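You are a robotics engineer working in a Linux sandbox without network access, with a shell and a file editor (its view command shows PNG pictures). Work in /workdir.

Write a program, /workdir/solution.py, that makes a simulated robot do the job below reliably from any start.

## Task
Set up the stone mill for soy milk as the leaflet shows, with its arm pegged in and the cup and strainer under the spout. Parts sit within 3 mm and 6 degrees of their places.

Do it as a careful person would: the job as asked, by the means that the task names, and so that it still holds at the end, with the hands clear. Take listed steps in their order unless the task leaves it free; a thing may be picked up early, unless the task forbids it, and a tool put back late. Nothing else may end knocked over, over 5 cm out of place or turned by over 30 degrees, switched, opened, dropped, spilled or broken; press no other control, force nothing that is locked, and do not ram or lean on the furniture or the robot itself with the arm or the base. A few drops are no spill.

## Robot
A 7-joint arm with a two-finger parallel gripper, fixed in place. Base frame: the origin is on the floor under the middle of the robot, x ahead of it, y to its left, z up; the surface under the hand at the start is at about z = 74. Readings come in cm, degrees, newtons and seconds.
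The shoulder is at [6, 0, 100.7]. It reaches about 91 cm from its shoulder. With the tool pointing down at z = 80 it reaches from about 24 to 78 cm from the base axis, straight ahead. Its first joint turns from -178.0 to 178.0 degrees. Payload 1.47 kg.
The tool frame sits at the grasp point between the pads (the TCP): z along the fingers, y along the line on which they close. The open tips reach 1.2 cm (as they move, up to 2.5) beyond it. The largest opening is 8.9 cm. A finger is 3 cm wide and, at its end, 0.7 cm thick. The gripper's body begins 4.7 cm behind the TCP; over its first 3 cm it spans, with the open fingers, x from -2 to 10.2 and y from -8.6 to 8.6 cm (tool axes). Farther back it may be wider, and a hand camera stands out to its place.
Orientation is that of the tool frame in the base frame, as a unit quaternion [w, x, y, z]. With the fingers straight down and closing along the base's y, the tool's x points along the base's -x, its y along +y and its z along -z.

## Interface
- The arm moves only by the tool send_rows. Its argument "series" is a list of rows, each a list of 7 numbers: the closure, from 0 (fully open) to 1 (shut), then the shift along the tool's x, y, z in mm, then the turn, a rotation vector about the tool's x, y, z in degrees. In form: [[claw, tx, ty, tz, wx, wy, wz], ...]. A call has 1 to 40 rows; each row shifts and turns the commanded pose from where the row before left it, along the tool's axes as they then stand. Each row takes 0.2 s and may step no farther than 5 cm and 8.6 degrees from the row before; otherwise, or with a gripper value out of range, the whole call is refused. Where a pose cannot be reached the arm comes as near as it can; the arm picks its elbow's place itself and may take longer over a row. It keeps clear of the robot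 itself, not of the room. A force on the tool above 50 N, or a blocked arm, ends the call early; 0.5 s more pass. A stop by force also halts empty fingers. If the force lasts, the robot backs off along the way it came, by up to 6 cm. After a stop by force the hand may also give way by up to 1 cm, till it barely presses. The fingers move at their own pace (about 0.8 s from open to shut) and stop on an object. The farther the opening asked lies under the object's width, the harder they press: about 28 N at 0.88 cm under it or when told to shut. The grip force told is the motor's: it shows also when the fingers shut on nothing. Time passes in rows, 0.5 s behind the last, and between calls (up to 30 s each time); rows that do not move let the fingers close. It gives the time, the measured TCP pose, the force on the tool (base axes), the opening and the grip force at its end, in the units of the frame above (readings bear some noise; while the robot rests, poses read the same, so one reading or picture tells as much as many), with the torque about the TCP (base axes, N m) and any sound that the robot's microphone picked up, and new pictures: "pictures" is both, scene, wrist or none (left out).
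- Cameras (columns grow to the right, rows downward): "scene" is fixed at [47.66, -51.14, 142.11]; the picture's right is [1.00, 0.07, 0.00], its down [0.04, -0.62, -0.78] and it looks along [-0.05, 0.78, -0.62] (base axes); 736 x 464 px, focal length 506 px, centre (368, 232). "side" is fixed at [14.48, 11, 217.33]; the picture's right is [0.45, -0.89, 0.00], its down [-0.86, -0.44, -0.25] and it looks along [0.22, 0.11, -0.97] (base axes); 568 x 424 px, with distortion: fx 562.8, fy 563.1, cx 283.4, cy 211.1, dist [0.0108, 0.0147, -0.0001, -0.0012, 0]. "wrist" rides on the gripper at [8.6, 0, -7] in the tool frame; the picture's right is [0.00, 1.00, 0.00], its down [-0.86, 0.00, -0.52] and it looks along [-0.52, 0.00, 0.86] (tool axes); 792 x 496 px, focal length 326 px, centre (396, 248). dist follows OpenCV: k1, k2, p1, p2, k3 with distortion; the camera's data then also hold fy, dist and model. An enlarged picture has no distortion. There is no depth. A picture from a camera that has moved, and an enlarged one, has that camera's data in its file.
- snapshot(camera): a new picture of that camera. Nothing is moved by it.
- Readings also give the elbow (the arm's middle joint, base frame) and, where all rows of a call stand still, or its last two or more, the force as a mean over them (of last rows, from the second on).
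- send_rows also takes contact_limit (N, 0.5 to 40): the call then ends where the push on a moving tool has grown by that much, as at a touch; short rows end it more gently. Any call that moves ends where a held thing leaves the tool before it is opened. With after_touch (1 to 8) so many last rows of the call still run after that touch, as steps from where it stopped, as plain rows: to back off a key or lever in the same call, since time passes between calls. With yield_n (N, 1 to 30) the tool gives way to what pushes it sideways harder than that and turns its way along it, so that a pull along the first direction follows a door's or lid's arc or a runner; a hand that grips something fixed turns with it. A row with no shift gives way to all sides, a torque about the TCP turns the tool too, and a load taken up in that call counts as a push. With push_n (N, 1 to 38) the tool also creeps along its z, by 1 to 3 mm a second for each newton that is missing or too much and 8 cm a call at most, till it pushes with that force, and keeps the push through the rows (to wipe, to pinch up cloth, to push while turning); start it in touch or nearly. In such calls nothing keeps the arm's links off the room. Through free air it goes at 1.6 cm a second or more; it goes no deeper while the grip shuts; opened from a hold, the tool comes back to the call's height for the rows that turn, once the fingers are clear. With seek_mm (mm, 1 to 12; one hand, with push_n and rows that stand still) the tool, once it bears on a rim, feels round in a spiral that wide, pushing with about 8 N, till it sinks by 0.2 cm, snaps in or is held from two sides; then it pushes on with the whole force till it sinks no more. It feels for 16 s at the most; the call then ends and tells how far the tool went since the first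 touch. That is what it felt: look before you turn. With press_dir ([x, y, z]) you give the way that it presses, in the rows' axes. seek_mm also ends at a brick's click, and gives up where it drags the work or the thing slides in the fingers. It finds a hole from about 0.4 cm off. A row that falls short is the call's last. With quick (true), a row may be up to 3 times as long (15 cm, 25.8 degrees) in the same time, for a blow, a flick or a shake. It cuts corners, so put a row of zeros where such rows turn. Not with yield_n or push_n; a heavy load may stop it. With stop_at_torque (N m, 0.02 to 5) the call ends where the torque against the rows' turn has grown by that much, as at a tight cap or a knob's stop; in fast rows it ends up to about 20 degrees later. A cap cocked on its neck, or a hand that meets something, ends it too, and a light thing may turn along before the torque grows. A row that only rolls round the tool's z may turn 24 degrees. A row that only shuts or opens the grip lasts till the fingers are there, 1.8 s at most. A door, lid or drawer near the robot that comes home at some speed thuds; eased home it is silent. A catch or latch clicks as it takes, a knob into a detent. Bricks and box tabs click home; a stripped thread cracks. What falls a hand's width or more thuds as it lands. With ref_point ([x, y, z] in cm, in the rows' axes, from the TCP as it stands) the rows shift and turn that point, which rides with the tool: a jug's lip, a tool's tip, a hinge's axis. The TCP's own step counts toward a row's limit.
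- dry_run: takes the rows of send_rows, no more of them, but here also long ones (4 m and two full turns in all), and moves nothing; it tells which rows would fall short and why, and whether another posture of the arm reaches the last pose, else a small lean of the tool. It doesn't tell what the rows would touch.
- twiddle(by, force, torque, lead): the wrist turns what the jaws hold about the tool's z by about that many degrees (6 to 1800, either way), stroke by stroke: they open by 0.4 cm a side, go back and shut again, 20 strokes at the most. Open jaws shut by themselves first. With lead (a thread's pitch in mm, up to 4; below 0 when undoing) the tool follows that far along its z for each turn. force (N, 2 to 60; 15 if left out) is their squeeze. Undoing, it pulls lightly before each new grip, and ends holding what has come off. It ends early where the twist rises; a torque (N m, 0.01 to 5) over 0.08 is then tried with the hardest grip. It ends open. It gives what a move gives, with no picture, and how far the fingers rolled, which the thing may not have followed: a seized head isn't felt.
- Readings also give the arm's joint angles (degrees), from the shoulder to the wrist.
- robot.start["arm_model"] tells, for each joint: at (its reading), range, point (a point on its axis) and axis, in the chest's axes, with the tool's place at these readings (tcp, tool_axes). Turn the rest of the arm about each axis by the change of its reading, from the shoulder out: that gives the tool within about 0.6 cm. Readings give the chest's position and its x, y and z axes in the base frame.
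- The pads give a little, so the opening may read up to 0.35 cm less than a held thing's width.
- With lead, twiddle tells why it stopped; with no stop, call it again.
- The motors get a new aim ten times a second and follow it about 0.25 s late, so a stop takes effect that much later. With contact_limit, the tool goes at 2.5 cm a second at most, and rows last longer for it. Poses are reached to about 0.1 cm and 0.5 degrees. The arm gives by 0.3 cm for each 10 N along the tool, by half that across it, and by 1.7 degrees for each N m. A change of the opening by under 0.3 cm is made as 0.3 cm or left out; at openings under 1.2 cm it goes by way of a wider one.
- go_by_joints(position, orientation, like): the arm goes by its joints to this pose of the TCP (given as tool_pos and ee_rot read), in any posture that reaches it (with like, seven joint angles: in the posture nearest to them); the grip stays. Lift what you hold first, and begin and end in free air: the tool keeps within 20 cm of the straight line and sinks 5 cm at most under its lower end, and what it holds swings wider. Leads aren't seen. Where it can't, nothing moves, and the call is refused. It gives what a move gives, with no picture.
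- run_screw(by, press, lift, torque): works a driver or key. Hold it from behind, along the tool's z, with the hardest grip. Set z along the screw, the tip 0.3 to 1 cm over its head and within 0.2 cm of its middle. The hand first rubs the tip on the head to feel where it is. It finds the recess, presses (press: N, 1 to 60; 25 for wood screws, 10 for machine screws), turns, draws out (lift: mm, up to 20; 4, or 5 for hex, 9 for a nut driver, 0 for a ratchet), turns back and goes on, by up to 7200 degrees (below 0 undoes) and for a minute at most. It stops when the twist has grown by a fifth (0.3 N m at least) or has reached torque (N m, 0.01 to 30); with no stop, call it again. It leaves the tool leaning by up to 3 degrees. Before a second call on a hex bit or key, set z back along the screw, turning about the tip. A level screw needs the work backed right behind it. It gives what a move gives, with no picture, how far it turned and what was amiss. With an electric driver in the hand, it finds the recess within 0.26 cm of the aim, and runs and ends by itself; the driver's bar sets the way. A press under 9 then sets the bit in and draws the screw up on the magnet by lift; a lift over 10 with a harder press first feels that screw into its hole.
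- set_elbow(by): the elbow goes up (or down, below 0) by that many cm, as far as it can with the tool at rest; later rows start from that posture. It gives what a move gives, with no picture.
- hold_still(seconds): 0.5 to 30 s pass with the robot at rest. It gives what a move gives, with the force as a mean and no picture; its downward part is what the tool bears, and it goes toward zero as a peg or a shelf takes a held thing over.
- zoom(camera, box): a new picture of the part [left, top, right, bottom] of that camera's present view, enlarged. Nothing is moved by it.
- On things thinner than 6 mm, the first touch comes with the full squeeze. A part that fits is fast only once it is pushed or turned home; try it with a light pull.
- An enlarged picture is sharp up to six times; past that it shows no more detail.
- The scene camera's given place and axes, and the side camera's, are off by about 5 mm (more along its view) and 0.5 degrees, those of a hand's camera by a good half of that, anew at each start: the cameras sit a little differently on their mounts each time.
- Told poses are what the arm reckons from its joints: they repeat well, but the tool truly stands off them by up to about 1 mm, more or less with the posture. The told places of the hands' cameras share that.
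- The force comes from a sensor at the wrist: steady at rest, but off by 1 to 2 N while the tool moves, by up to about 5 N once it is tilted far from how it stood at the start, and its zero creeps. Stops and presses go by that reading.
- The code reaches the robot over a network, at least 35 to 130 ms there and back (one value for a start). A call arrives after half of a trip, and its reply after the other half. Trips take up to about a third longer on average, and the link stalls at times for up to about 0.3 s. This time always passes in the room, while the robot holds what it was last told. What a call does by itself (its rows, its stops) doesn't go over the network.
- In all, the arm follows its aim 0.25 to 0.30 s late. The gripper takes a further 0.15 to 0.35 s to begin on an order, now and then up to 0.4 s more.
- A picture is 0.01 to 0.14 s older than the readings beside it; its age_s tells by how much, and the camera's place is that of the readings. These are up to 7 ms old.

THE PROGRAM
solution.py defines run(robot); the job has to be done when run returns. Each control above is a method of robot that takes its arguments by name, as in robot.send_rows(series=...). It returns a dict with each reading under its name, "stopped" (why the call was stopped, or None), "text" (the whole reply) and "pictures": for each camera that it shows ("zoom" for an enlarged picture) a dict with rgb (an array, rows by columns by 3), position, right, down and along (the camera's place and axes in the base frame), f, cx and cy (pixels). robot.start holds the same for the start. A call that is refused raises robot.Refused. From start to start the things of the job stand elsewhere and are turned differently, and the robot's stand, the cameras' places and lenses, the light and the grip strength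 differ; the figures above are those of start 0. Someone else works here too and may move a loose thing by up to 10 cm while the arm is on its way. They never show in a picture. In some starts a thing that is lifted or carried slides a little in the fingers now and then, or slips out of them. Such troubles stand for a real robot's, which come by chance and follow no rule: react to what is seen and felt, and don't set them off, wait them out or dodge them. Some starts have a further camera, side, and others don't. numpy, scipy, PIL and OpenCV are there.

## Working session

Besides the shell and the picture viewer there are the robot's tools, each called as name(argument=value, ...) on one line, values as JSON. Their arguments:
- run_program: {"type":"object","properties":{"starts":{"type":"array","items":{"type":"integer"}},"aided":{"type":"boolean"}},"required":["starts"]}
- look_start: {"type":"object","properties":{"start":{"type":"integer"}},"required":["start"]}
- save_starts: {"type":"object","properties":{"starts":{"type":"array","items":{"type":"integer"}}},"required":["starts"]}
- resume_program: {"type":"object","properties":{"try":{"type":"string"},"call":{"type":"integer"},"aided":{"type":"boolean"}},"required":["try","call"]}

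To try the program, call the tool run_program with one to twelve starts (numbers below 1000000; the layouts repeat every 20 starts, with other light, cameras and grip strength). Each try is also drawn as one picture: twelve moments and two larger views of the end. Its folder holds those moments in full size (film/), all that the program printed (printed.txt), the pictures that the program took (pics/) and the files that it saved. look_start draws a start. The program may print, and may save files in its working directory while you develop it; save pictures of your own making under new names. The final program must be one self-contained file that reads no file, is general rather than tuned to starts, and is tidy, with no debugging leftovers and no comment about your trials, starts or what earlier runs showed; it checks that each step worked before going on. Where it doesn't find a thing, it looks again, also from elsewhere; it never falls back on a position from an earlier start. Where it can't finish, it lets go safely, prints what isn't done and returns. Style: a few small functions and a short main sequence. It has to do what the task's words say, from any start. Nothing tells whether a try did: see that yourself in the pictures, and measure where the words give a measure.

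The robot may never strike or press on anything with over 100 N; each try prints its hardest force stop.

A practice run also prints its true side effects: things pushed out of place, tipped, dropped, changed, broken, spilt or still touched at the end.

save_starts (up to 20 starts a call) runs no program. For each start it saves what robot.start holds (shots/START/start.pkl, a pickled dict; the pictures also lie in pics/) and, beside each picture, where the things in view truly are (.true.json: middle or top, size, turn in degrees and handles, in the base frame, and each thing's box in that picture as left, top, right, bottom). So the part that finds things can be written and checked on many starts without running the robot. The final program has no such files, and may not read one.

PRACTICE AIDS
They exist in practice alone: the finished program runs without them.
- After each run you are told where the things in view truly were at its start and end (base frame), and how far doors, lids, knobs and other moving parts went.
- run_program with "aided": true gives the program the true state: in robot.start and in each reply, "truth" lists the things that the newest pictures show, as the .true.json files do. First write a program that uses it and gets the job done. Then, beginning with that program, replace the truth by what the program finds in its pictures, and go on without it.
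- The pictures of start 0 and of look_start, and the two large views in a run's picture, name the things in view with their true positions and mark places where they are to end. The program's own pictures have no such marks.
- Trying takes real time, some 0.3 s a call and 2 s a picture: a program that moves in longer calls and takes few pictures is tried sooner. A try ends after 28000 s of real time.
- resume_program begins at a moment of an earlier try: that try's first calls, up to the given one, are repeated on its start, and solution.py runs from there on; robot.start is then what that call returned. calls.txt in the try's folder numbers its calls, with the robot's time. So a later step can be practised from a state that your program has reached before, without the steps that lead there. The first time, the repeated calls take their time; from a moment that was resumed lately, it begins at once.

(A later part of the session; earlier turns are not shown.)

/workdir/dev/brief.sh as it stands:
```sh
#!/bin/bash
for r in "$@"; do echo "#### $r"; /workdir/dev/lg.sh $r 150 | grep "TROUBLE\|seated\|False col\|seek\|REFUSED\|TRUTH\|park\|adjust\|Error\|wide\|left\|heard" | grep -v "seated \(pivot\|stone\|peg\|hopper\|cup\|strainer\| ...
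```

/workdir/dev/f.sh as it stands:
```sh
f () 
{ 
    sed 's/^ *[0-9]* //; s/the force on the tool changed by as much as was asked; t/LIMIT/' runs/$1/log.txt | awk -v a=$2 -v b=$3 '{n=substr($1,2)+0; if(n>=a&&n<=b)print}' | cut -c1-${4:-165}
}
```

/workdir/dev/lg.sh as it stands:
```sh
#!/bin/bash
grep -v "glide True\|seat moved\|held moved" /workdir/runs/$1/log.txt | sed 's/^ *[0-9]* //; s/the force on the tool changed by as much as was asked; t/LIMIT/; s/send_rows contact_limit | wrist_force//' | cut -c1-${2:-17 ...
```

run_program(starts=[696,634,655,565], aided=true)

```text
start 696: the program ran to its end; ended at 1191 s after 623 calls; force stops 0; side effects: none; picture: runs/023_start696/film.png
truly, at the start (base frame, cm): stone mill basin middle [52.9, 37.8, 79.9], turned -54.0 degrees; brass pivot middle [28.7, 45.9, 76.4], turned -178.0 degrees; top millstone middle [36.4, 53.6, 77.5], turned 28.0 degrees; mill arm middle [19.1, 47.3, 75.7], turned 138.0 degrees; locking peg middle [17.8, 58.3, 75.6], turned 79.0 degrees; mill handle middle [27.3, 61.4, 78.6], turned -80.0 degrees; bean hopper middle [69.3, 21.1, 77.4], turned -3.0 degrees; soy milk cup middle [77.8, 12.2, 77.6], turned -31.0 degrees; pulp strainer middle [70.1, 2.2, 76.7], turned -48.0 degrees; bamboo spout middle [60.1, 9.1, 76.2], turned -100.0 degrees; green draining board middle [25.6, 52.9, 75.2], turned -37.0 degrees; green draining board middle [67.0, 12.3, 74.5], turned -48.0 degrees
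truly, at the end (base frame, cm): stone mill basin middle [52.9, 37.8, 79.9], turned -54.0 degrees; brass pivot middle [50.4, 41.3, 85.6], turned 156.0 degrees; top millstone middle [50.5, 41.4, 88.3], turned -144.0 degrees; mill arm middle [45.1, 37.5, 87.7], turned -144.0 degrees; locking peg middle [47.5, 39.2, 89.5], turned -41.0 degrees; mill handle middle [42.2, 35.4, 90.6], turned -104.0 degrees; bean hopper middle [50.4, 41.3, 91.7], turned 18.0 degrees; soy milk cup middle [58.4, 30.2, 78.2], turned 51.0 degrees; pulp strainer middle [58.3, 30.2, 80.3], turned -72.0 degrees; bamboo spout middle [21.6, 52.4, 78.1], turned 144.0 degrees; green draining board middle [25.6, 52.9, 75.2], turned -37.0 degrees; stone mill leaflet middle [67.0, 62.9, 87.3], turned -41.0 degrees
Stopped: Trouble('the spout could not be put in place').
Not seen in place: spout.

start 634: the program ran to its end; ended at 1001 s after 527 calls; force stops 0; side effects: none; picture: runs/023_start634/film.png
truly, at the start (base frame, cm): stone mill basin middle [49.5, 3.4, 79.9], turned 20.0 degrees; brass pivot middle [32.2, 40.4, 76.4], turned 126.0 degrees; top millstone middle [48.9, 26.4, 77.5], turned 13.0 degrees; mill arm middle [31.8, 33.9, 75.7], turned 33.0 degrees; locking peg middle [37.8, 46.1, 75.6], turned -131.0 degrees; mill handle middle [27.1, 26.5, 75.1], turned 84.0 degrees; bean hopper middle [45.2, -18.3, 77.4], turned -173.0 degrees; soy milk cup middle [45.9, -28.3, 77.6], turned -111.0 degrees; pulp strainer middle [32.1, -35.4, 76.7], turned -116.0 degrees; bamboo spout middle [34.5, -17.8, 76.2], turned 28.0 degrees; green draining board middle [39.9, -26.0, 74.5], turned -84.0 degrees
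truly, at the end (base frame, cm): stone mill basin middle [49.5, 3.5, 79.9], turned 20.0 degrees; brass pivot middle [45.4, 2.0, 85.6], turned 61.0 degrees; top millstone middle [45.4, 2.1, 88.3], turned -70.0 degrees; mill arm middle [47.7, -4.1, 87.7], turned -70.0 degrees; locking peg middle [46.6, -1.4, 89.5], turned 170.0 degrees; mill handle middle [48.9, -7.3, 90.6], turned 9.0 degrees; bean hopper middle [45.3, 2.1, 91.7], turned -80.0 degrees; soy milk cup middle [58.3, 6.6, 78.2], turned -60.0 degrees; pulp strainer middle [58.4, 6.5, 80.3], turned 23.0 degrees; bamboo spout middle [54.3, 5.2, 84.3], turned 20.0 degrees; stone mill leaflet middle [76.9, 11.6, 87.3], turned -92.0 degrees; green draining board middle [39.9, -26.0, 74.5], turned -84.0 degrees
The mill is set up.

start 655: the program ran to its end; ended at 1204 s after 625 calls; force stops 0; side effects: none; picture: runs/023_start655/film.png
truly, at the start (base frame, cm): stone mill basin middle [51.1, 6.9, 79.9], turned 15.0 degrees; brass pivot middle [33.2, 34.2, 74.6], turned 94.0 degrees; top millstone middle [49.3, 33.0, 77.5], turned 153.0 degrees; mill arm middle [52.4, 48.0, 74.7], turned 125.0 degrees; locking peg middle [35.6, 46.7, 75.6], turned 75.0 degrees; mill handle middle [37.9, 29.4, 78.6], turned -158.0 degrees; bean hopper middle [49.5, -13.5, 77.4], turned -114.0 degrees; soy milk cup middle [48.9, -24.7, 77.6], turned 167.0 degrees; pulp strainer middle [38.7, -31.8, 76.7], turned -114.0 degrees; bamboo spout middle [36.6, -13.6, 76.2], turned 142.0 degrees; green draining board middle [43.6, 37.7, 75.2], turned -68.0 degrees
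truly, at the end (base frame, cm): stone mill basin middle [51.1, 6.9, 79.9], turned 15.0 degrees; brass pivot middle [46.9, 5.8, 85.6], turned -4.0 degrees; top millstone middle [46.8, 5.9, 88.3], turned -75.0 degrees; mill arm middle [48.6, -0.5, 87.7], turned -74.0 degrees; locking peg middle [47.7, 2.3, 89.5], turned -149.0 degrees; mill handle middle [49.6, -3.8, 90.6], turned 158.0 degrees; bean hopper middle [46.8, 5.8, 91.7], turned -69.0 degrees; soy milk cup middle [60.2, 9.4, 78.2], turned -148.0 degrees; pulp strainer middle [60.3, 9.4, 80.3], turned -69.0 degrees; bamboo spout middle [55.9, 8.2, 84.3], turned 16.0 degrees; stone mill leaflet middle [82.4, -2.6, 87.3], turned -82.0 degrees; green draining board middle [44.2, -23.3, 74.5], turned -93.0 degrees
The mill is set up.

start 565: the program ran to its end; ended at 1372 s after 732 calls; force stops 0; side effects: none; picture: runs/023_start565/film.png
truly, at the start (base frame, cm): stone mill basin middle [52.2, -7.3, 79.9], turned 3.0 degrees; brass pivot middle [44.4, 18.0, 76.4], turned -50.0 degrees; top millstone middle [54.3, 13.5, 77.3], turned -24.0 degrees; mill arm middle [46.6, 29.2, 76.1], turned -134.0 degrees; locking peg middle [35.2, 30.9, 74.6], turned -25.0 degrees; mill handle middle [43.1, 13.4, 78.6], turned 139.0 degrees; bean hopper middle [55.3, -35.5, 76.3], turned -103.0 degrees; soy milk cup middle [51.4, -49.7, 77.6], turned 103.0 degrees; pulp strainer middle [33.5, -44.4, 76.3], turned 113.0 degrees; bamboo spout middle [37.2, -31.8, 76.2], turned 127.0 degrees
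truly, at the end (base frame, cm): stone mill basin middle [52.2, -7.3, 79.9], turned 3.0 degrees; brass pivot middle [47.8, -7.4, 85.6], turned -56.0 degrees; top millstone middle [47.8, -7.3, 88.3], turned -85.0 degrees; mill arm middle [48.2, -14.0, 87.7], turned -87.0 degrees; locking peg middle [48.0, -11.1, 89.5], turned -100.0 degrees; mill handle middle [48.4, -17.5, 90.6], turned 97.0 degrees; bean hopper middle [47.7, -7.4, 91.7], turned -147.0 degrees; soy milk cup middle [61.6, -6.7, 78.2], turned 151.0 degrees; pulp strainer middle [61.6, -6.7, 80.3], turned -41.0 degrees; bamboo spout middle [57.1, -7.0, 84.3], turned 3.0 degrees; stone mill leaflet middle [81.0, -4.4, 87.3], turned -98.0 degrees
The mill is set up.
```

```bash
cd /workdir; dev/brief.sh 023_start634 023_start655 023_start565 | cut -c1-170; n=$(grep "===== spout" runs/023_start696/log.txt | awk '{print substr($2,2)}'); . dev/f.sh; f 023_start696 $n 900 230 | grep -v "glide True\|seated\|seen [^s]\|seen st" | head -120
```

```text
#### 023_start634
c181 park peg
c297 seated handle True [0.11 1.20] swivel 0.09 [-0.10 0.05 0.00]
c307  TRUTH MOVED hopper [45.2, -18.3, 77.4] 0 -> [39.4, -23.7, 77.4] 0
c309  seen hopper False col -0.99 edge 0.06 [45.29 -18.20 77.38] tilt 0.2 yaw -15.0 | truth[39.4 -23.7 77.4] 0 -173.0
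c309  TROUBLE it has moved
c326   seated handle True [0.12 1.11] swivel 0.12 [-0.08 0.07 0.06]
c527  seated handle True [0.09 0.86] swivel 0.24 [-0.05 0.07 0.03]
#### 023_start655
c145 seated stone False [0.12 157.18]  [0.04 0.07 -0.08]
c182 seated stone False [0.13 156.98]  [-0.02 0.11 -0.07]
c372 seated handle True [0.07 0.38] swivel -0.37 [-0.01 0.06 -0.02]
c533  TROUBLE the tool did not get there
c561   seated handle True [0.11 0.92] swivel -0.22 [-0.04 0.09 0.04]
c625  seated handle True [0.09 0.34] swivel 0.26 [0.00 0.08 -0.04]
#### 023_start565
c181 seated arm False [1.52 23.50] swivel 0.24 [0.38 0.04 -1.47]
c192  TRUTH MOVED stone [47.8, -7.4, 88.3] 0 -> [47.7, -7.2, 88.9] 7
c193  TRUTH MOVED stone [47.7, -7.2, 88.9] 7 -> [47.6, -6.1, 90.3] 30
c194  TRUTH MOVED pivot [47.9, -7.4, 85.6] 0 -> [47.8, -7.4, 85.6] 5
c194  TRUTH MOVED stone [47.6, -6.1, 90.3] 30 -> [47.7, -7.3, 88.3] 0
c232 park peg
c306 seated peg True [0.22 6.96]  [-0.19 -0.11 -0.04]
c352 seated handle True [0.20 2.59] swivel -0.39 [-0.11 0.05 -0.16]
c466  ! send_rows | wrist_force: [0.0, 0.4, 0.4] | heard: thud | stopped in row 4: the held thing left the tool; the commanded pose is now t |
c467  TROUBLE it has slipped out
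c492   seated peg False [0.34 6.05]  [-0.33 0.04 -0.01]
c492   seated handle True [0.15 3.60] swivel 0.28 [-0.15 0.00 0.00]
c492   seated cup True [0.23 0.50]  [-0.06 0.03 0.22]
c510 park strainer
c590 seated strainer False [0.33 0.08]  [-0.18 -0.13 -0.24]
c625 seated strainer True [0.25 0.41]  [-0.12 0.09 -0.19]
c705  seated arm False [0.08 5.37] swivel 0.12 [-0.04 -0.07 -0.00]
c705  seated strainer True [0.21 0.71]  [-0.15 0.10 -0.12]
c713 seated arm True [0.24 1.45] swivel 0.00 [0.03 -0.05 -0.24]
c720 seated handle True [0.15 0.56] swivel 0.08 [0.07 0.02 0.13]
c732  seated handle True [0.15 0.79] swivel -0.10 [0.10 -0.00 0.10]
c732  seated strainer True [0.21 0.68]  [-0.18 0.09 -0.06]
c426 seat moved [0.2 -0.0 0.0]mm[0.0 -0.0 -0.0]
c426 ===== spout
c433 seen spout True col 0.63 edge 0.64 [59.93 9.10 76.22] tilt 177.3 yaw -99.4 | truth[60.1 9.1 76.2] 0 -100.0
c433 plan spout 2 30.00
c433 plan spout 1 0.97 g 0.68 w 2.6 gap 0.8 tilt 3 beta 180 at [2.39 0.00 -0.35]
c433 park spout
c433  plan spout 2 30.00
c433  plan spout 2 30.00
c433  plan spout 2 30.00
c433  plan spout 2 30.00
c433  plan spout 2 30.00
c433  plan spout 2 4.35 g 0.84 w 4.1 gap 0.8 tilt 48 beta 135 at [-0.23 0.00 -0.68]
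c433  plan spout 2 30.00
c433  plan spout 2 30.00
c433  plan spout 2 30.00
c433  plan spout 2 4.26 g 0.88 w 4.1 gap 0.8 tilt 48 beta 135 at [-0.86 0.00 -0.65]
c433  plan spout 2 30.00
c433  take_hold spout
c434   grip 5.7 -> 5.66 0.1 F [0.2 0.1 0.2]
c440   seen spout True col 0.72 edge 0.71 [59.92 9.05 76.23] tilt 177.3 yaw -99.5 | truth[60.1 9.1 76.2] 0 -100.0
c444   grip 0 -> 4.07 28.0 F [0.1 -0.4 0.3]
c444  set_down
c448   swing off: from [25 60 7 58 -42 95 46] asked [31 65 -4 48 -33 95 -5] got [25 67 11 46 -45 100 -2] HELD
c449   swing off: from [25 67 11 46 -45 100 -2] asked [32 70 -4 39 -32 99 -52] got [26 71 14 37 -48 103 -49] HELD
c451   held moved [0.0 0.0 0.0] [0.0 0.0 0.0] w 4.07
c453   ! send_rows contact_limit | wrist_force: [0.5, 0.0, 0.9] | stopped in row 20: LIMIT |
c454   glide False miss [-0.1 0.1 3.0] [-0.2 -0.1 0.3] F [0.5 -0.2 0.7]
c455   grip 5.7 -> 5.66 0.1 F [0.6 -0.3 0.3]
c467 find spout 1.39 [66.4 20.1 76.2]
c467 seen spout True col 0.93 edge 0.57 [66.36 20.14 76.22] tilt 179.5 yaw -94.5 | truth[66.5 20.2 76.2] 180 -95.0
c474 find spout 1.41 [66.4 20.1 76.2]
c474 seen spout True col 0.94 edge 0.57 [66.37 20.12 76.18] tilt 179.7 yaw -94.7 | truth[66.5 20.2 76.2] 180 -95.0
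c474 plan spout 2 30.00
c474 plan spout 1 0.97 g 0.68 w 2.6 gap 0.8 tilt 0 beta 180 at [2.39 0.00 -0.35]
c474 park spout
c474  plan spout 2 30.00
c474  plan spout 2 30.00
c474  plan spout 2 30.00
c474  plan spout 2 30.00
c474  plan spout 2 30.00
c474  plan spout 2 30.00
c474  plan spout 2 30.00
c474  plan spout 2 30.00
c474  plan spout 2 3.76 g 0.78 w 4.1 gap 0.8 tilt 30 beta 150 at [-0.43 0.00 -0.59]
c474  plan spout 2 30.00
c474  take_hold spout
c475   grip 5.7 -> 5.66 0.1 F [0.5 0.1 0.1]
c479   seen spout True col 0.93 edge 0.61 [66.43 20.10 76.19] tilt 179.7 yaw -94.7 | truth[66.5 20.2 76.2] 180 -95.0
c483   grip 0 -> 4.07 27.8 F [0.4 -0.3 0.1]
c483  set_down
c486   swing off: from [29 61 -2 52 -23 85 -52] asked [31 65 -11 13 -17 116 -66] got [30 53 -3 35 -23 107 -62] HELD
c489   swing off: from [61 65 -17 20 -24 119 22] asked [74 60 -6 31 -39 119 71] got [80 64 -34 29 -17 117 65] HELD
c490   swing off: from [80 64 -34 29 -17 117 65] asked [88 59 -4 36 -47 120 117] got [100 62 -41 40 -20 113 109] HELD
c491   swing off: from [100 62 -41 40 -20 113 109] asked [86 68 -1 50 -43 104 135] got [101 72 -36 52 -15 97 124] HELD
c493   seen spout True col 0.88 edge 0.61 [29.84 52.15 80.16] tilt 89.8 yaw -75.1 | truth[30.0 52.3 80.2] 90 96.0
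c493   held moved [-0.8 0.1 -0.6] [-0.2 0.1 0.1] w 4.07
c495   ! send_rows contact_limit | wrist_force: [0.4, -0.6, 0.9] | stopped in row 20: LIMIT |
c496   glide False miss [0.3 0.3 2.8] [0.3 0.0 -0.1] F [0.3 -0.6 0.6]
c497   grip 5.7 -> 5.66 0.2 F [0.2 -0.4 0.2]
c507 seen spout True col 0.85 edge 0.71 [29.96 52.26 78.08] tilt 90.0 yaw -140.7 | truth[30.1 52.4 78.1] 90 136.0
c507 plan spout 2 30.00
c507 plan spout 1 1.03 g 0.69 w 4.1 gap 0.8 tilt 15 beta 105 at [-0.89 0.00 0.42]
c507 park spout
c507  plan spout 2 30.00
c507  plan spout 2 30.00
c507  plan spout 2 1.37 g 0.74 w 2.6 gap 0.8 tilt 0 beta 90 at [-3.10 0.00 1.45]
c507  plan spout 2 30.00
c507  plan spout 2 30.00
c507  plan spout 2 30.00
c507  plan spout 2 1.69 g 0.74 w 2.6 gap 0.8 tilt 0 beta 90 at [-3.10 0.00 1.45]
c507  plan spout 2 30.00
c507  plan spout 2 30.00
c507  plan spout 2 30.00
c507  plan spout 2 1.45 g 0.74 w 2.6 gap 0.8 tilt 0 beta 90 at [-3.10 0.00 1.45]
c507  plan spout 2 30.00
c507  take_hold spout
c508   grip 4.2 -> 4.22 0.1 F [0.3 -0.5 0.4]
c511   seen spout True col 0.93 edge 0.87 [29.95 52.27 78.09] tilt 90.1 yaw -161.8 | truth[30.1 52.4 78.1] 90 136.0
c515   grip 0 -> 2.58 27.4 F [0.6 -0.1 0.6]
c515  set_down
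c519   swing off: from [46 20 -10 81 3 80 107] asked [12 18 -0 83 0 79 110] got [29 19 -21 83 7 79 106] HELD
c520   swing off: from [29 19 -21 83 7 79 106] asked [12 27 -0 103 0 50 110] got [29 29 -20 102 12 51 102] HELD
c522   seen spout True col 0.93 edge 0.81 [61.67 11.66 80.17] tilt 90.6 yaw 85.9 | truth[61.8 11.7 80.2] 90 61.0
c522   held moved [0.0 0.2 0.3] [0.0 -0.7 0.0] w 2.58
c524   ! send_rows contact_limit | wrist_force: [0.2, -0.3, 0.7] | stopped in row 20: LIMIT |
c525   glide False miss [0.5 -0.3 3.4] [-0.0 0.3 -0.1] F [0.3 -0.3 0.6]
c526   grip 4.2 -> 4.22 0.0 F [0.6 -0.2 0.3]
c534 find spout 1.15 [61.2 7.5 76.2]
c534 seen spout True col 0.91 edge 0.55 [61.17 7.52 76.23] tilt 179.3 yaw 82.9 | truth[61.3 7.6 76.2] 180 83.0
c541 find spout 1.43 [61.2 7.6 76.2]
c541 seen spout True col 0.94 edge 0.56 [61.19 7.56 76.20] tilt 179.9 yaw 83.2 | truth[61.3 7.6 76.2] 180 83.0
c541 plan spout 2 30.00
c541 plan spout 1 1.04 g 0.77 w 4.1 gap 0.8 tilt 0 beta 180 at [-0.34 0.00 -0.24]
c541 park spout
c541  plan spout 2 30.00
c541  plan spout 2 30.00
c541  plan spout 2 30.00
c541  plan spout 2 30.00
c541  plan spout 2 30.00
c541  plan spout 2 3.16 g 0.87 w 4.1 gap 0.8 tilt 45 beta 135 at [-0.23 0.00 -0.68]
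c541  plan spout 2 30.00
c541  plan spout 2 30.00
c541  plan spout 2 30.00
c541  plan spout 2 3.08 g 0.78 w 4.1 gap 0.8 tilt 30 beta 150 at [-0.43 0.00 -0.59]
c541  plan spout 2 30.00
c541  take_hold spout
c542   grip 5.7 -> 5.74 0.1 F [0.3 0.1 0.1]
c546   seen spout True col 0.94 edge 0.61 [61.21 7.56 76.22] tilt 179.9 yaw 83.2 | truth[61.3 7.6 76.2] 180 83.0
c550   grip 0 -> 4.07 27.6 F [0.2 0.1 0.3]
c550  set_down
c553   swing off: from [-2 12 -4 90 32 78 85] asked [46 34 -8 62 -7 101 98] got [37 34 6 62 -14 101 102] HELD
c558   seen spout True col 0.88 edge 0.63 [29.79 52.19 80.20] tilt 90.7 yaw 151.5 | truth[29.9 52.3 80.3] 91 129.0
c558   held moved [-0.6 0.1 -0.4] [-0.3 -0.1 0.0] w 4.07
c560   ! send_rows contact_limit | wrist_force: [0.7, -0.7, 1.4] | stopped in row 21: LIMIT |
c561   glide False miss [0.9 -0.2 2.1] [-0.1 0.1 0.2] F [0.7 -0.7 0.9]
c562   grip 5.7 -> 5.66 0.0 F [0.6 -0.6 0.2]
c574 seen spout True col 0.90 edge 0.68 [30.06 52.22 78.03] tilt 90.1 yaw -179.7 | truth[30.2 52.4 78.1] 90 135.0
c574 plan spout 2 30.00
c574 plan spout 1 1.18 g 0.74 w 2.6 gap 0.8 tilt 0 beta 90 at [-3.10 0.00 1.45]
c574 park spout
```

```bash
cd /workdir && wc -l src/*.py && cat src/a_geometry.py src/b_models.py
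```

```text
  281 src/a_geometry.py
  154 src/b_models.py
  155 src/c_vision.py
  235 src/d_search.py
   66 src/e_arm.py
  146 src/f_plan.py
  167 src/g_rig.py
  287 src/h_look.py
  363 src/i_work.py
 1854 total
"""Sets up the stone mill as its leaflet shows.

Each thing has a model that is fitted to the wrist camera's pictures. Part by part, the robot plans a grasp that serves
both where the part lies and at its seat, measures it in the fingers, feels it in, and looks whether it sits.
Lengths are in cm, poses are 4 x 4 matrices. The main sequence is at the end.
"""
from collections import Counter, namedtuple
from contextlib import suppress
from functools import lru_cache
from itertools import product

import cv2
import numpy as np
from scipy.ndimage import gaussian_filter1d
from scipy.spatial.transform import Rotation

X, Y, Z = np.eye(3)
GRAZE = 0.07


# ---------------------------------------------------------------- geometry

def unit(v):
    v = np.asarray(v, float)
    return v / (np.linalg.norm(v, axis=-1, keepdims=True) + 1e-12)


def pose(position=(0, 0, 0), rotation=np.eye(3)):
    T = np.eye(4)
    T[:3, :3], T[:3, 3] = rotation, position
    return T


def shift(x=0.0, y=0.0, z=0.0):
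    return pose((x, y, z))


def turn(axis, degrees):
    return pose(rotation=Rotation.from_rotvec(unit(axis) * np.radians(degrees)).as_matrix())


def inverse(T):
    return pose(-T[:3, :3].T @ T[:3, 3], T[:3, :3].T)


def rigid(T):
    """The pose cleared of rounding errors, which would grow from one product to the next."""
    left, _, right = np.linalg.svd(T[:3, :3])
    return pose(T[:3, 3], left @ right)


def apply(T, points):
    """Moves points by a pose, or by each of many."""
    offset = T[:3, 3] if T.ndim == 2 else T[:, None, :3, 3]
    return np.asarray(points, float) @ T[..., :3, :3].swapaxes(-1, -2) + offset


def small_move(step):
    return pose(step[:3], Rotation.from_rotvec(step[3:]).as_matrix())


def as_step(T):
    return np.r_[T[:3, 3], Rotation.from_matrix(T[:3, :3]).as_rotvec()]


def angle(a, b):
    return np.degrees(np.arccos(np.clip(unit(a) @ unit(b), -1, 1)))


def heading_of(v):
    return np.degrees(np.arctan2(v[1], v[0]))


def align(a, b):
    """The least turn that takes direction a to direction b."""
    axis = np.cross(a, b)
    if np.linalg.norm(axis) < 1e-9:
        axis = np.cross(a, (0.3, 0.5, 0.8))
    return turn(axis, angle(a, b))


def spread(a, b, step):
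    """Evenly spaced points between a and b, ends left out."""
    a, b = np.asarray(a, float), np.asarray(b, float)
    n = max(1, round(np.linalg.norm(b - a) / step))
    return a + np.multiply.outer((np.arange(n) + 0.5) / n, b - a)


def line(a, b, step):
    """Points of a straight edge, each with its tangent."""
    points = spread(a, b, step)
    return np.c_[points, np.tile(unit(np.subtract(b, a)), (len(points), 1))]


def circle(radius, z, step, x=0.0, y=0.0):
    """Points of a level round edge, each with its tangent."""
    t = spread([0], [2 * np.pi], min(step / radius, 0.3))[:, 0]
    c, s = np.cos(t), np.sin(t)
    return np.c_[x + radius * c, y + radius * s, z + 0 * t, -s, c, 0 * t]


def moved(T, samples):
    """Moves points that each carry a direction."""
    return np.c_[apply(T, samples[:, :3]), samples[:, 3:] @ T[:3, :3].T]


def polygon_distance(corners, points, sides=slice(None)):
    """Signed distance of 2D points from a polygon, measured to the given sides."""
    along = np.roll(corners, -1, 0) - corners
    dx, dy = points[:, :1] - corners[:, 0], points[:, 1:2] - corners[:, 1]
    t = np.clip((dx * along[:, 0] + dy * along[:, 1]) / (along ** 2).sum(1), 0, 1)
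    gap = np.sqrt(((dx - t * along[:, 0]) ** 2 + (dy - t * along[:, 1]) ** 2)[:, sides].min(1))
    crossings = ((dy >= 0) != (dy >= along[:, 1])) & ((dx * along[:, 1] < dy * along[:, 0]) == (along[:, 1] > 0))
    return np.where(crossings.sum(1) % 2, -gap, gap)


class Lathe:
    """A solid of revolution about z, from its anticlockwise (radius, height) outline.

    With gap, a slot of that half width is cut out of it along +x."""

    def __init__(self, outline, colour=None, frame=np.eye(4), gap=-np.inf):
        self.corners, self.colour, self.frame, self.gap = np.array(outline, float), colour, frame, gap
        ends = np.roll(self.corners, -1, 0)
        self.real = self.corners[:, 0] + ends[:, 0] > 0
        self.starts, self.ends = self.corners[self.real], ends[self.real]

    def in_gap(self, x, y):
        return np.minimum(self.gap - abs(y), x)

    def uncut(self, samples):
        samples = np.vstack([np.zeros((0, 6)), *samples])
        return samples[self.in_gap(*samples.T[:2]) < 0]

    def distance(self, p):
        whole = polygon_distance(self.corners, np.c_[np.hypot(p[:, 0], p[:, 1]), p[:, 2]], self.real)
        return np.maximum(whole, self.in_gap(*p.T[:2]))

    def crossed(self, p, rays):
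        """Which rays, leaving the points p, pass through a face."""
        (r0, z0), (dr, dz) = self.starts.T, (self.ends - self.starts).T
        climb = np.where(abs(rays[:, 2:]) < 1e-4, 1e-4, rays[:, 2:])
        t0, dt = (z0 - p[:, 2:]) / climb, dz / climb
        x0, y0, dx, dy = p[:, :1] + rays[:, :1] * t0, p[:, 1:2] + rays[:, 1:2] * t0, rays[:, :1] * dt, rays[:, 1:2] * dt
        a, b, c = dx * dx + dy * dy - dr * dr, x0 * dx + y0 * dy - r0 * dr, x0 * x0 + y0 * y0 - r0 * r0
        with np.errstate(invalid="ignore", divide="ignore"):
            s = (np.multiply.outer((1, -1), np.sqrt(b * b - a * c)) - b) / a
            hit = (abs(s - 0.5) <= 0.5) & (t0 + s * dt > GRAZE) & (self.in_gap(x0 + s * dx, y0 + s * dy) < 0)
        return hit.any((0, 2))

    def surface(self, step):
        rings = []
        for a, b in zip(self.starts, self.ends):
            dr, dz = unit(b - a)
            for r, z in spread(a, b, step):
                ring = circle(r, z, step)
                rings.append(np.c_[ring[:, :3], dz * ring[:, 4], -dz * ring[:, 3], 0 * ring[:, 5] - dr])
        return self.uncut(rings)

    def creases(self, step):
        c = self.corners
        bends = (unit(c - np.roll(c, 1, 0)) * unit(np.roll(c, -1, 0) - c)).sum(1)
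        return self.uncut(circle(r, z, step) for (r, z), bend in zip(c, bends) if r > 0 and bend < 0.9)

    def flanks(self, step, eye):
        """The lines along which the round faces turn away from the eye."""
        found = []
        for (r0, z0), (r1, z1) in zip(self.starts, self.ends):
            if z1 - z0 > 0.25:
                cosine = (r0 + (eye[2] - z0) * (r1 - r0) / (z1 - z0)) / (np.hypot(*eye[:2]) + 1e-9)
                for side in (1, -1) if abs(cosine) < 1 else ():
                    t = np.arctan2(eye[1], eye[0]) + side * np.arccos(cosine)
                    out = np.array([np.cos(t), np.sin(t), 0])
                    found.append(line(r0 * out + z0 * Z, r1 * out + z1 * Z, step))
        return self.uncut(found)


class Prism:
    """An anticlockwise (x, y) outline drawn out between two heights."""

    def __init__(self, outline, low, high, colour=None, frame=np.eye(4)):
        self.corners, self.colour, self.frame = np.array(outline, float), colour, frame
        self.low, self.high = low, high
        self.starts, self.ends = self.corners, np.roll(self.corners, -1, 0)

    def distance(self, p):
        flat, tall = polygon_distance(self.corners, p), np.maximum(self.low - p[:, 2], p[:, 2] - self.high)
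        return np.minimum(np.maximum(flat, tall), 0) + np.hypot(np.maximum(flat, 0), np.maximum(tall, 0))

    def crossed(self, p, rays):
        """Which rays, leaving the points p, pass through a face."""
        (x0, y0), (dx, dy) = self.starts.T, (self.ends - self.starts).T
        x, y, slant = x0 - p[:, :1], y0 - p[:, 1:2], rays[:, :1] * dy - rays[:, 1:2] * dx + 1e-12
        t, s = (x * dy - y * dx) / slant, (x * rays[:, 1:2] - y * rays[:, :1]) / slant
        z = p[:, 2:] + t * rays[:, 2:]
        hit = ((t > GRAZE) & (abs(s - 0.5) <= 0.5) & (self.low < z) & (z < self.high)).any(1)
        for z in self.low, self.high:
            t = (z - p[:, 2]) / (rays[:, 2] + 1e-12)
            hit |= (t > GRAZE) & (polygon_distance(self.corners, p + t[:, None] * rays) < 0)
        return hit

    def surface(self, step):
        found = []
        for a, b in zip(self.starts, self.ends):
            dx, dy = unit(b - a)
            found += [(*p, z, dy, -dx, 0) for p in spread(a, b, step) for z, in spread([self.low], [self.high], step)]
        low, high = self.corners.min(0), self.corners.max(0)
        grid = np.array([(x, y) for x, in spread(low[:1], high[:1], step) for y, in spread(low[1:], high[1:], step)])
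        for p in grid[polygon_distance(self.corners, grid) < 0]:
            found += [(*p, self.low, 0, 0, -1), (*p, self.high, 0, 0, 1)]
        return np.array(found)

    def creases(self, step):
        level = [line((*a, z), (*b, z), step) for a, b in zip(self.starts, self.ends) for z in (self.low, self.high)]
        return np.vstack(level + [line((*a, self.low), (*a, self.high), step) for a in self.corners])

    def flanks(self, step, eye):
        return np.zeros((0, 6))


def block(x0, x1, y0, y1, z0, z1, colour=None):
    y0, y1 = sorted((y0, y1))
    return Prism([(x0, y0), (x1, y0), (x1, y1), (x0, y1)], z0, z1, colour)


class Shape:
    """Solids joined rigidly, with marks (holes, stripes) that show as edges on them."""

    def __init__(self, solids, marks=(), step=0.25):
        self.solids, self.step = [(solid, inverse(solid.frame)) for solid in solids], step
        self.creases = np.vstack([moved(solid.frame, solid.creases(step)) for solid in solids] + list(marks))
        skins = [moved(solid.frame, solid.surface(step)) for solid in solids]
        self.skin = np.vstack(skins)
        self.colours = list(dict.fromkeys(solid.colour for solid in solids))
        self.paint = np.repeat([self.colours.index(solid.colour) for solid in solids], [len(skin) for skin in skins])
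        self.centre = (self.creases[:, :3].min(0) + self.creases[:, :3].max(0)) / 2
        self.radius = np.linalg.norm(self.creases[:, :3] - self.centre, axis=1).max()

    def distance(self, points):
        return np.min([solid.distance(apply(back, points)) for solid, back in self.solids], 0)

    def edges(self, eye):
        flanks = [moved(solid.frame, solid.flanks(self.step, apply(back, eye))) for solid, back in self.solids]
        return np.vstack([self.creases] + flanks)

    def hides(self, points, eye):
        """Which points have this shape between them and the eye."""
        rays, hidden = unit(eye - points), np.zeros(len(points), bool)
        near = np.linalg.norm(np.cross(self.centre - points, rays), axis=1) < self.radius
        for solid, back in self.solids if near.any() else ():
            hidden[near] |= solid.crossed(apply(back, points[near]), rays[near] @ back[:3, :3].T)
        return hidden


class Body:
    """A shape at a pose."""

    def __init__(self, shape, T):
        self.shape, self.pose = shape, rigid(T)
        self.back, self.centre = inverse(self.pose), apply(self.pose, shape.centre)

    def distance(self, points, limit=3.0):
        """How far the points are from the body, exact up to the limit."""
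        gaps = np.full(len(points), limit)
        near = np.linalg.norm(points - self.centre, axis=1) < self.shape.radius + limit
        if near.any():
            gaps[near] = np.minimum(self.shape.distance(apply(self.back, points[near])), limit)
        return gaps

    def hides(self, points, eye):
        return self.shape.hides(apply(self.back, points), apply(self.back, eye))

    def edges(self, eye):
        return moved(self.pose, self.shape.edges(apply(self.back, eye)))

    def skin(self):
        return moved(self.pose, self.shape.skin)

    def turned(self, rotation):
        """The body turned about its middle, in the base's axes."""
        return Body(self.shape, pose(self.centre) @ rotation @ pose(-self.centre) @ self.pose)


# ---------------------------------------------------------------- the things of the job

TABLE, TABLE_SIZE, TALLEST, OPENING = 74.0, (120, 80), 101.0, 8.87
ON_EDGE = turn(X, 90)
MOUNT = shift(8.6, 0, -7) @ turn(Y, -31.2) @ turn(Z, 90)

# Log of red and of blue over green, against the table top: the two means, their spreads and their correlation.
COLOURS = {
    "table": (0, 0, 0.014, 0.021, -0.17),
    "mat": (-0.228, -0.006, 0.022, 0.022, 0.5),
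    "rosewood": (0.169, -0.015, 0.043, 0.05, -0.76),
    "granite": (-0.019, 0.07, 0.012, 0.018, -0.17),
    "slate": (-0.07, 0.15, 0.016, 0.022, 0.16),
    "red": (0.361, -0.149, 0.076, 0.053, -0.53),
    "beech": (0.157, -0.191, 0.045, 0.06, -0.7),
    "china": (-0.055, 0.089, 0.033, 0.033, 0.66),
    "bamboo": (0.103, -0.26, 0.036, 0.092, -0.6),
    "mesh": (0.012, 0.071, 0.065, 0.043, -0.8),
    "orange": (0.456, -0.312, 0.108, 0.137, -0.85),
    "brass": (0.157, -0.771, 0.074, 0.152, -0.6),
}


def basin_shape():
    bowl = [(0, 7.7), (8.1, 7.7), (8.5, 8.1), (8.5, 9), (4.7, 9), (4.7, 11.7), (4.6, 11.8), (0.73, 11.8),
            (0.65, 11.72), (0.65, 10.3), (0, 10.3)]
    rim = [(7.4, 9), (8.5, 9), (8.5, 10.3), (8.3, 10.5), (7.6, 10.5), (7.4, 10.3)]
    ring = [(2.6, 1.6), (3.3, 1.6), (3.3, 2.3), (2.8, 2.3)]
    posts = [block(a, b, side * 1.4, side * 2.14, 9, 10.43, "granite")
             for a, b in ((7.21, 8.54), (9.56, 10.39)) for side in (1, -1)]
    return Shape([Lathe(bowl, "granite"), Lathe(rim, "granite", gap=1.4), Lathe(ring, "rosewood", shift(13.8)),
                  block(7.21, 10.39, -2.14, 2.14, 7.7, 9, "granite"), *posts,
                  block(-8.72, 17.42, -6.97, 6.97, 0, 1.6, "rosewood")], step=0.4)


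def stone_shape():
    outline = [(0, 0), (4.5, 0), (4.7, 0.2), (4.7, 3.4), (4.5, 3.6), (2.6, 3.6), (2.6, 5), (2.43, 5.19),
               (2.05, 5.19), (1.9, 5), (1.9, 3.6), (0, 3.6)]
    mouth = [line((4.6, y, 1.39), (4.6, y, 2.78), 0.1) for y in (-0.955, 0.955)]
    for z in 1.39, 2.78:
        rim = circle(4.7, z, 0.1)
        mouth.append(rim[rim[:, 0] > 4.6])
    holes = [circle(0.36, 3.6, 0.08, 3.75), circle(0.445, 3.6, 0.1, -1.4)]
    return Shape([Lathe(outline, "slate")], mouth + holes)


def arm_shape():
    half = [(0, 0.7), (0.3, 0.9), (6, 0.9), (7, 1.3), (9, 1.3), (9.6, 0.7)]
    holes = [circle(r, z, 0.1, x) for x, r in ((1.9, 0.39), (8.2, 0.55)) for z in (-0.655, 0.655)]
    return Shape([Prism([(x, -y) for x, y in half] + half[::-1], -0.655, 0.655, "beech")], holes, 0.15)


def spout_shape():
    wall = [(-2.75, 0), (3.43, 0), (3.43, 1.04), (2.24, 2.45), (-2.75, 2.45)]
    walls = [Prism(wall, low, low + 0.38, "bamboo", ON_EDGE) for low in (-1.29, 0.91)]
    lugs = [block(-0.39, 0.39, side * 1.29, side * 2.04, 0, 1.7, "bamboo") for side in (1, -1)]
    return Shape(walls + lugs + [block(-2.75, 3.43, -0.91, 0.91, 0, 0.35, "bamboo")], step=0.15)


def rack_shape():
    """The mat that carries three ring holders and two ribs."""
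    rings = [Lathe([(hole, 1), (outer, 1), (outer, top), (hole, top)], "mat", shift(x, y))
             for x, y, outer, hole, top in ((-8.57, -5.46, 1.25, 0.65, 2), (5.94, -6.17, 1.2, 0.55, 2.05),
                                            (-8.86, 5.05, 1, 0.35, 2.4))]
    ribs = [block(-4.52, -2.52, y - 0.3, y + 0.3, 1, 1.8, "mat") for y in (-0.5, 4.5)]
    return Shape([block(-11.5, 11.5, -9.5, 9.5, 0, 1, "mat"), *rings, *ribs], step=0.4)


def leaflet_shape():
    plate = [(0, 0), (0.4, 0), (15.6, 26.3), (15.25, 26.5)]
    return Shape([Prism(plate, -21, 21, "granite", turn(Z, 90) @ ON_EDGE)], step=1)


def tip_reach(width):
    """How far the finger tips stand beyond the TCP."""
    return np.sqrt(5.5 ** 2 - (width / 2 - 0.9) ** 2) - 2.99


@lru_cache(None)
def hand_shape(width):
    half, tip = width / 2, tip_reach(width)
    link = [(1.3, -7.6), (1.3, -10), (5.2, -10), (half + 4.3, tip - 8.4), (half + 4.3, tip - 6.2),
            (half + 1.3, tip - 3.6), (half + 0.2, tip - 4), (half + 0.2, tip - 5)]
    body = [(-3.9, -18), (3.9, -18), (3.9, -11), (2.3, -4.7), (-2.3, -4.7), (-3.9, -11)]
    solids = [Prism(body, -5.2, 5.2, frame=ON_EDGE), block(-5.7, -3.3, -1.7, 1.7, -12.2, -8.2)]
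    for side in 1, -1:
        solids += [block(-1.6, 1.6, side * half, side * (half + 0.7), tip - 4, tip),
                   block(-0.75, 0.75, side * (half + 0.7), side * (half + 1.2), tip - 4, tip - 0.8),
                   Prism(link, -1.4, 1.4, frame=turn(Z, 90 * side) @ ON_EDGE)]
    return Shape(solids, step=0.8)


@lru_cache(None)
def hand_points(width):
    """Points on the ends of the fingers, and on the rest of the hand with its camera."""
    shape = hand_shape(width)
    fine = np.vstack([moved(solid.frame, solid.creases(0.35)) for solid, _ in shape.solids])[:, :3]
    camera = np.vstack([block(8.1, 10.5, -1.2, 1.2, -9.6, -7).creases(1.2), line((3.6, 0, -12), (9, 0, -8.4), 1)])
    coarse = np.vstack([shape.creases, shape.skin[::3], camera])[:, :3]
    ends = tip_reach(width) - 3.5
    return np.vstack([fine[fine[:, 2] > ends], coarse[coarse[:, 2] > ends]]), coarse[coarse[:, 2] <= ends]


def turned_shape(outline, colour, step, marks=()):
    return Shape([Lathe(outline, colour)], marks, step)


SHAPES = {
    "rack": rack_shape(),
    "mat": Shape([block(-11.5, 11.5, -9.5, 9.5, 0, 1, "mat")], step=0.4),
    "leaflet": leaflet_shape(),
    "basin": basin_shape(),
    "stone": stone_shape(),
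    "arm": arm_shape(),
    "spout": spout_shape(),
    "pivot": turned_shape([(0, 0), (0.45, 0), (0.6, 0.15), (0.6, 2.65), (0.45, 2.8), (0, 2.8)], "brass", 0.1),
    "peg": turned_shape([(0, 0), (0.16, 0), (0.3, 0.3), (0.3, 2), (0.62, 2), (0.62, 4.3), (0.45, 4.5), (0, 4.5)],
                        "bamboo", 0.1),
    "handle": turned_shape([(0, 0), (0.33, 0), (0.49, 0.18), (0.49, 1.3), (0.92, 1.3), (1.1, 4.2), (1.1, 6.6),
                            (0.9, 7.1), (0.5, 7.295), (0, 7.3)], "red", 0.12),
    "hopper": turned_shape([(1.4, 0), (1.6, 0), (1.83, 0.18), (1.83, 1.9), (2.9, 3.67), (2.9, 4.93), (2.54, 4.93),
                            (2.54, 3.9), (2.43, 3.53), (1.5, 2.05), (1.4, 1.7)], "beech", 0.2),
    "cup": turned_shape([(0, 0), (2.35, 0), (2.49, 0.15), (2.9, 5.1), (2.82, 5.2), (2.67, 5.2), (2.2, 0.4), (0, 0.4)],
                        "china", 0.2, [circle(2.83, 4.19, 0.2), circle(2.86, 4.58, 0.2)]),
    "strainer": Shape([Lathe([(2.1, 1.72), (2.47, 1.75), (2.9, 2.2), (2.9, 3.4), (2.55, 3.4)], "orange"),
                       Lathe([(0, 0), (1.95, 0), (2.34, 1.75), (2.1, 1.72), (1.85, 0.18), (0, 0.18)], "mesh")],
                      step=0.2),
}

PEG_HOLE = Shape([Lathe([(0, 3.59), (0.36, 3.59), (0.36, 3.6), (0, 3.6)], frame=shift(3.75))], step=0.08)

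# In the leaflet's order: what each part sits on, its pose there, how deep it goes in, how far it may be let fall.
Seat = namedtuple("Seat", "on pose depth fall")
SEATS = {
    "pivot": Seat("basin", shift(z=10.25), 1.55, 0.7),
    "stone": Seat("basin", shift(z=11.8) @ turn(Z, -90), 1.3, 0),
    "arm": Seat("stone", shift(1.85, 0, 2.085), 2.85, 0),
    "peg": Seat("stone", shift(3.75, 0, 1.6), 2, 0.5),
    "handle": Seat("arm", shift(8.2, 0, -0.645), 1.3, 0),
    "hopper": Seat("stone", shift(z=3.55), 1.55, 0),
    "cup": Seat("basin", shift(13.8, 0, 1.6), 0.7, 0),
    "strainer": Seat("cup", shift(z=2.98), 2.2, 0),
    "spout": Seat("basin", shift(9.05, 0, 9.1), 1.33, 0.3),
}
HOMES = {"rack": ("pivot", "stone", "arm", "peg", "handle"), "mat": ("hopper", "cup", "strainer", "spout")}
COVERS = {"pivot": "stone", "stone": "arm", "cup": "strainer"}
PINS = "pivot", "peg", "handle"
ROUND = *PINS, "hopper", "cup", "strainer"
SPINS = np.array([turn(Z, degrees) for degrees in range(0, 360, 15)])
SYMMETRIES = dict.fromkeys(SEATS, SPINS) | {
    "pivot": np.vstack([SPINS, SPINS @ shift(z=2.8) @ turn(X, 180)]),
    "arm": np.array([np.eye(4), turn(X, 180)]), "stone": SPINS[:1], "spout": SPINS[:1]}
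```

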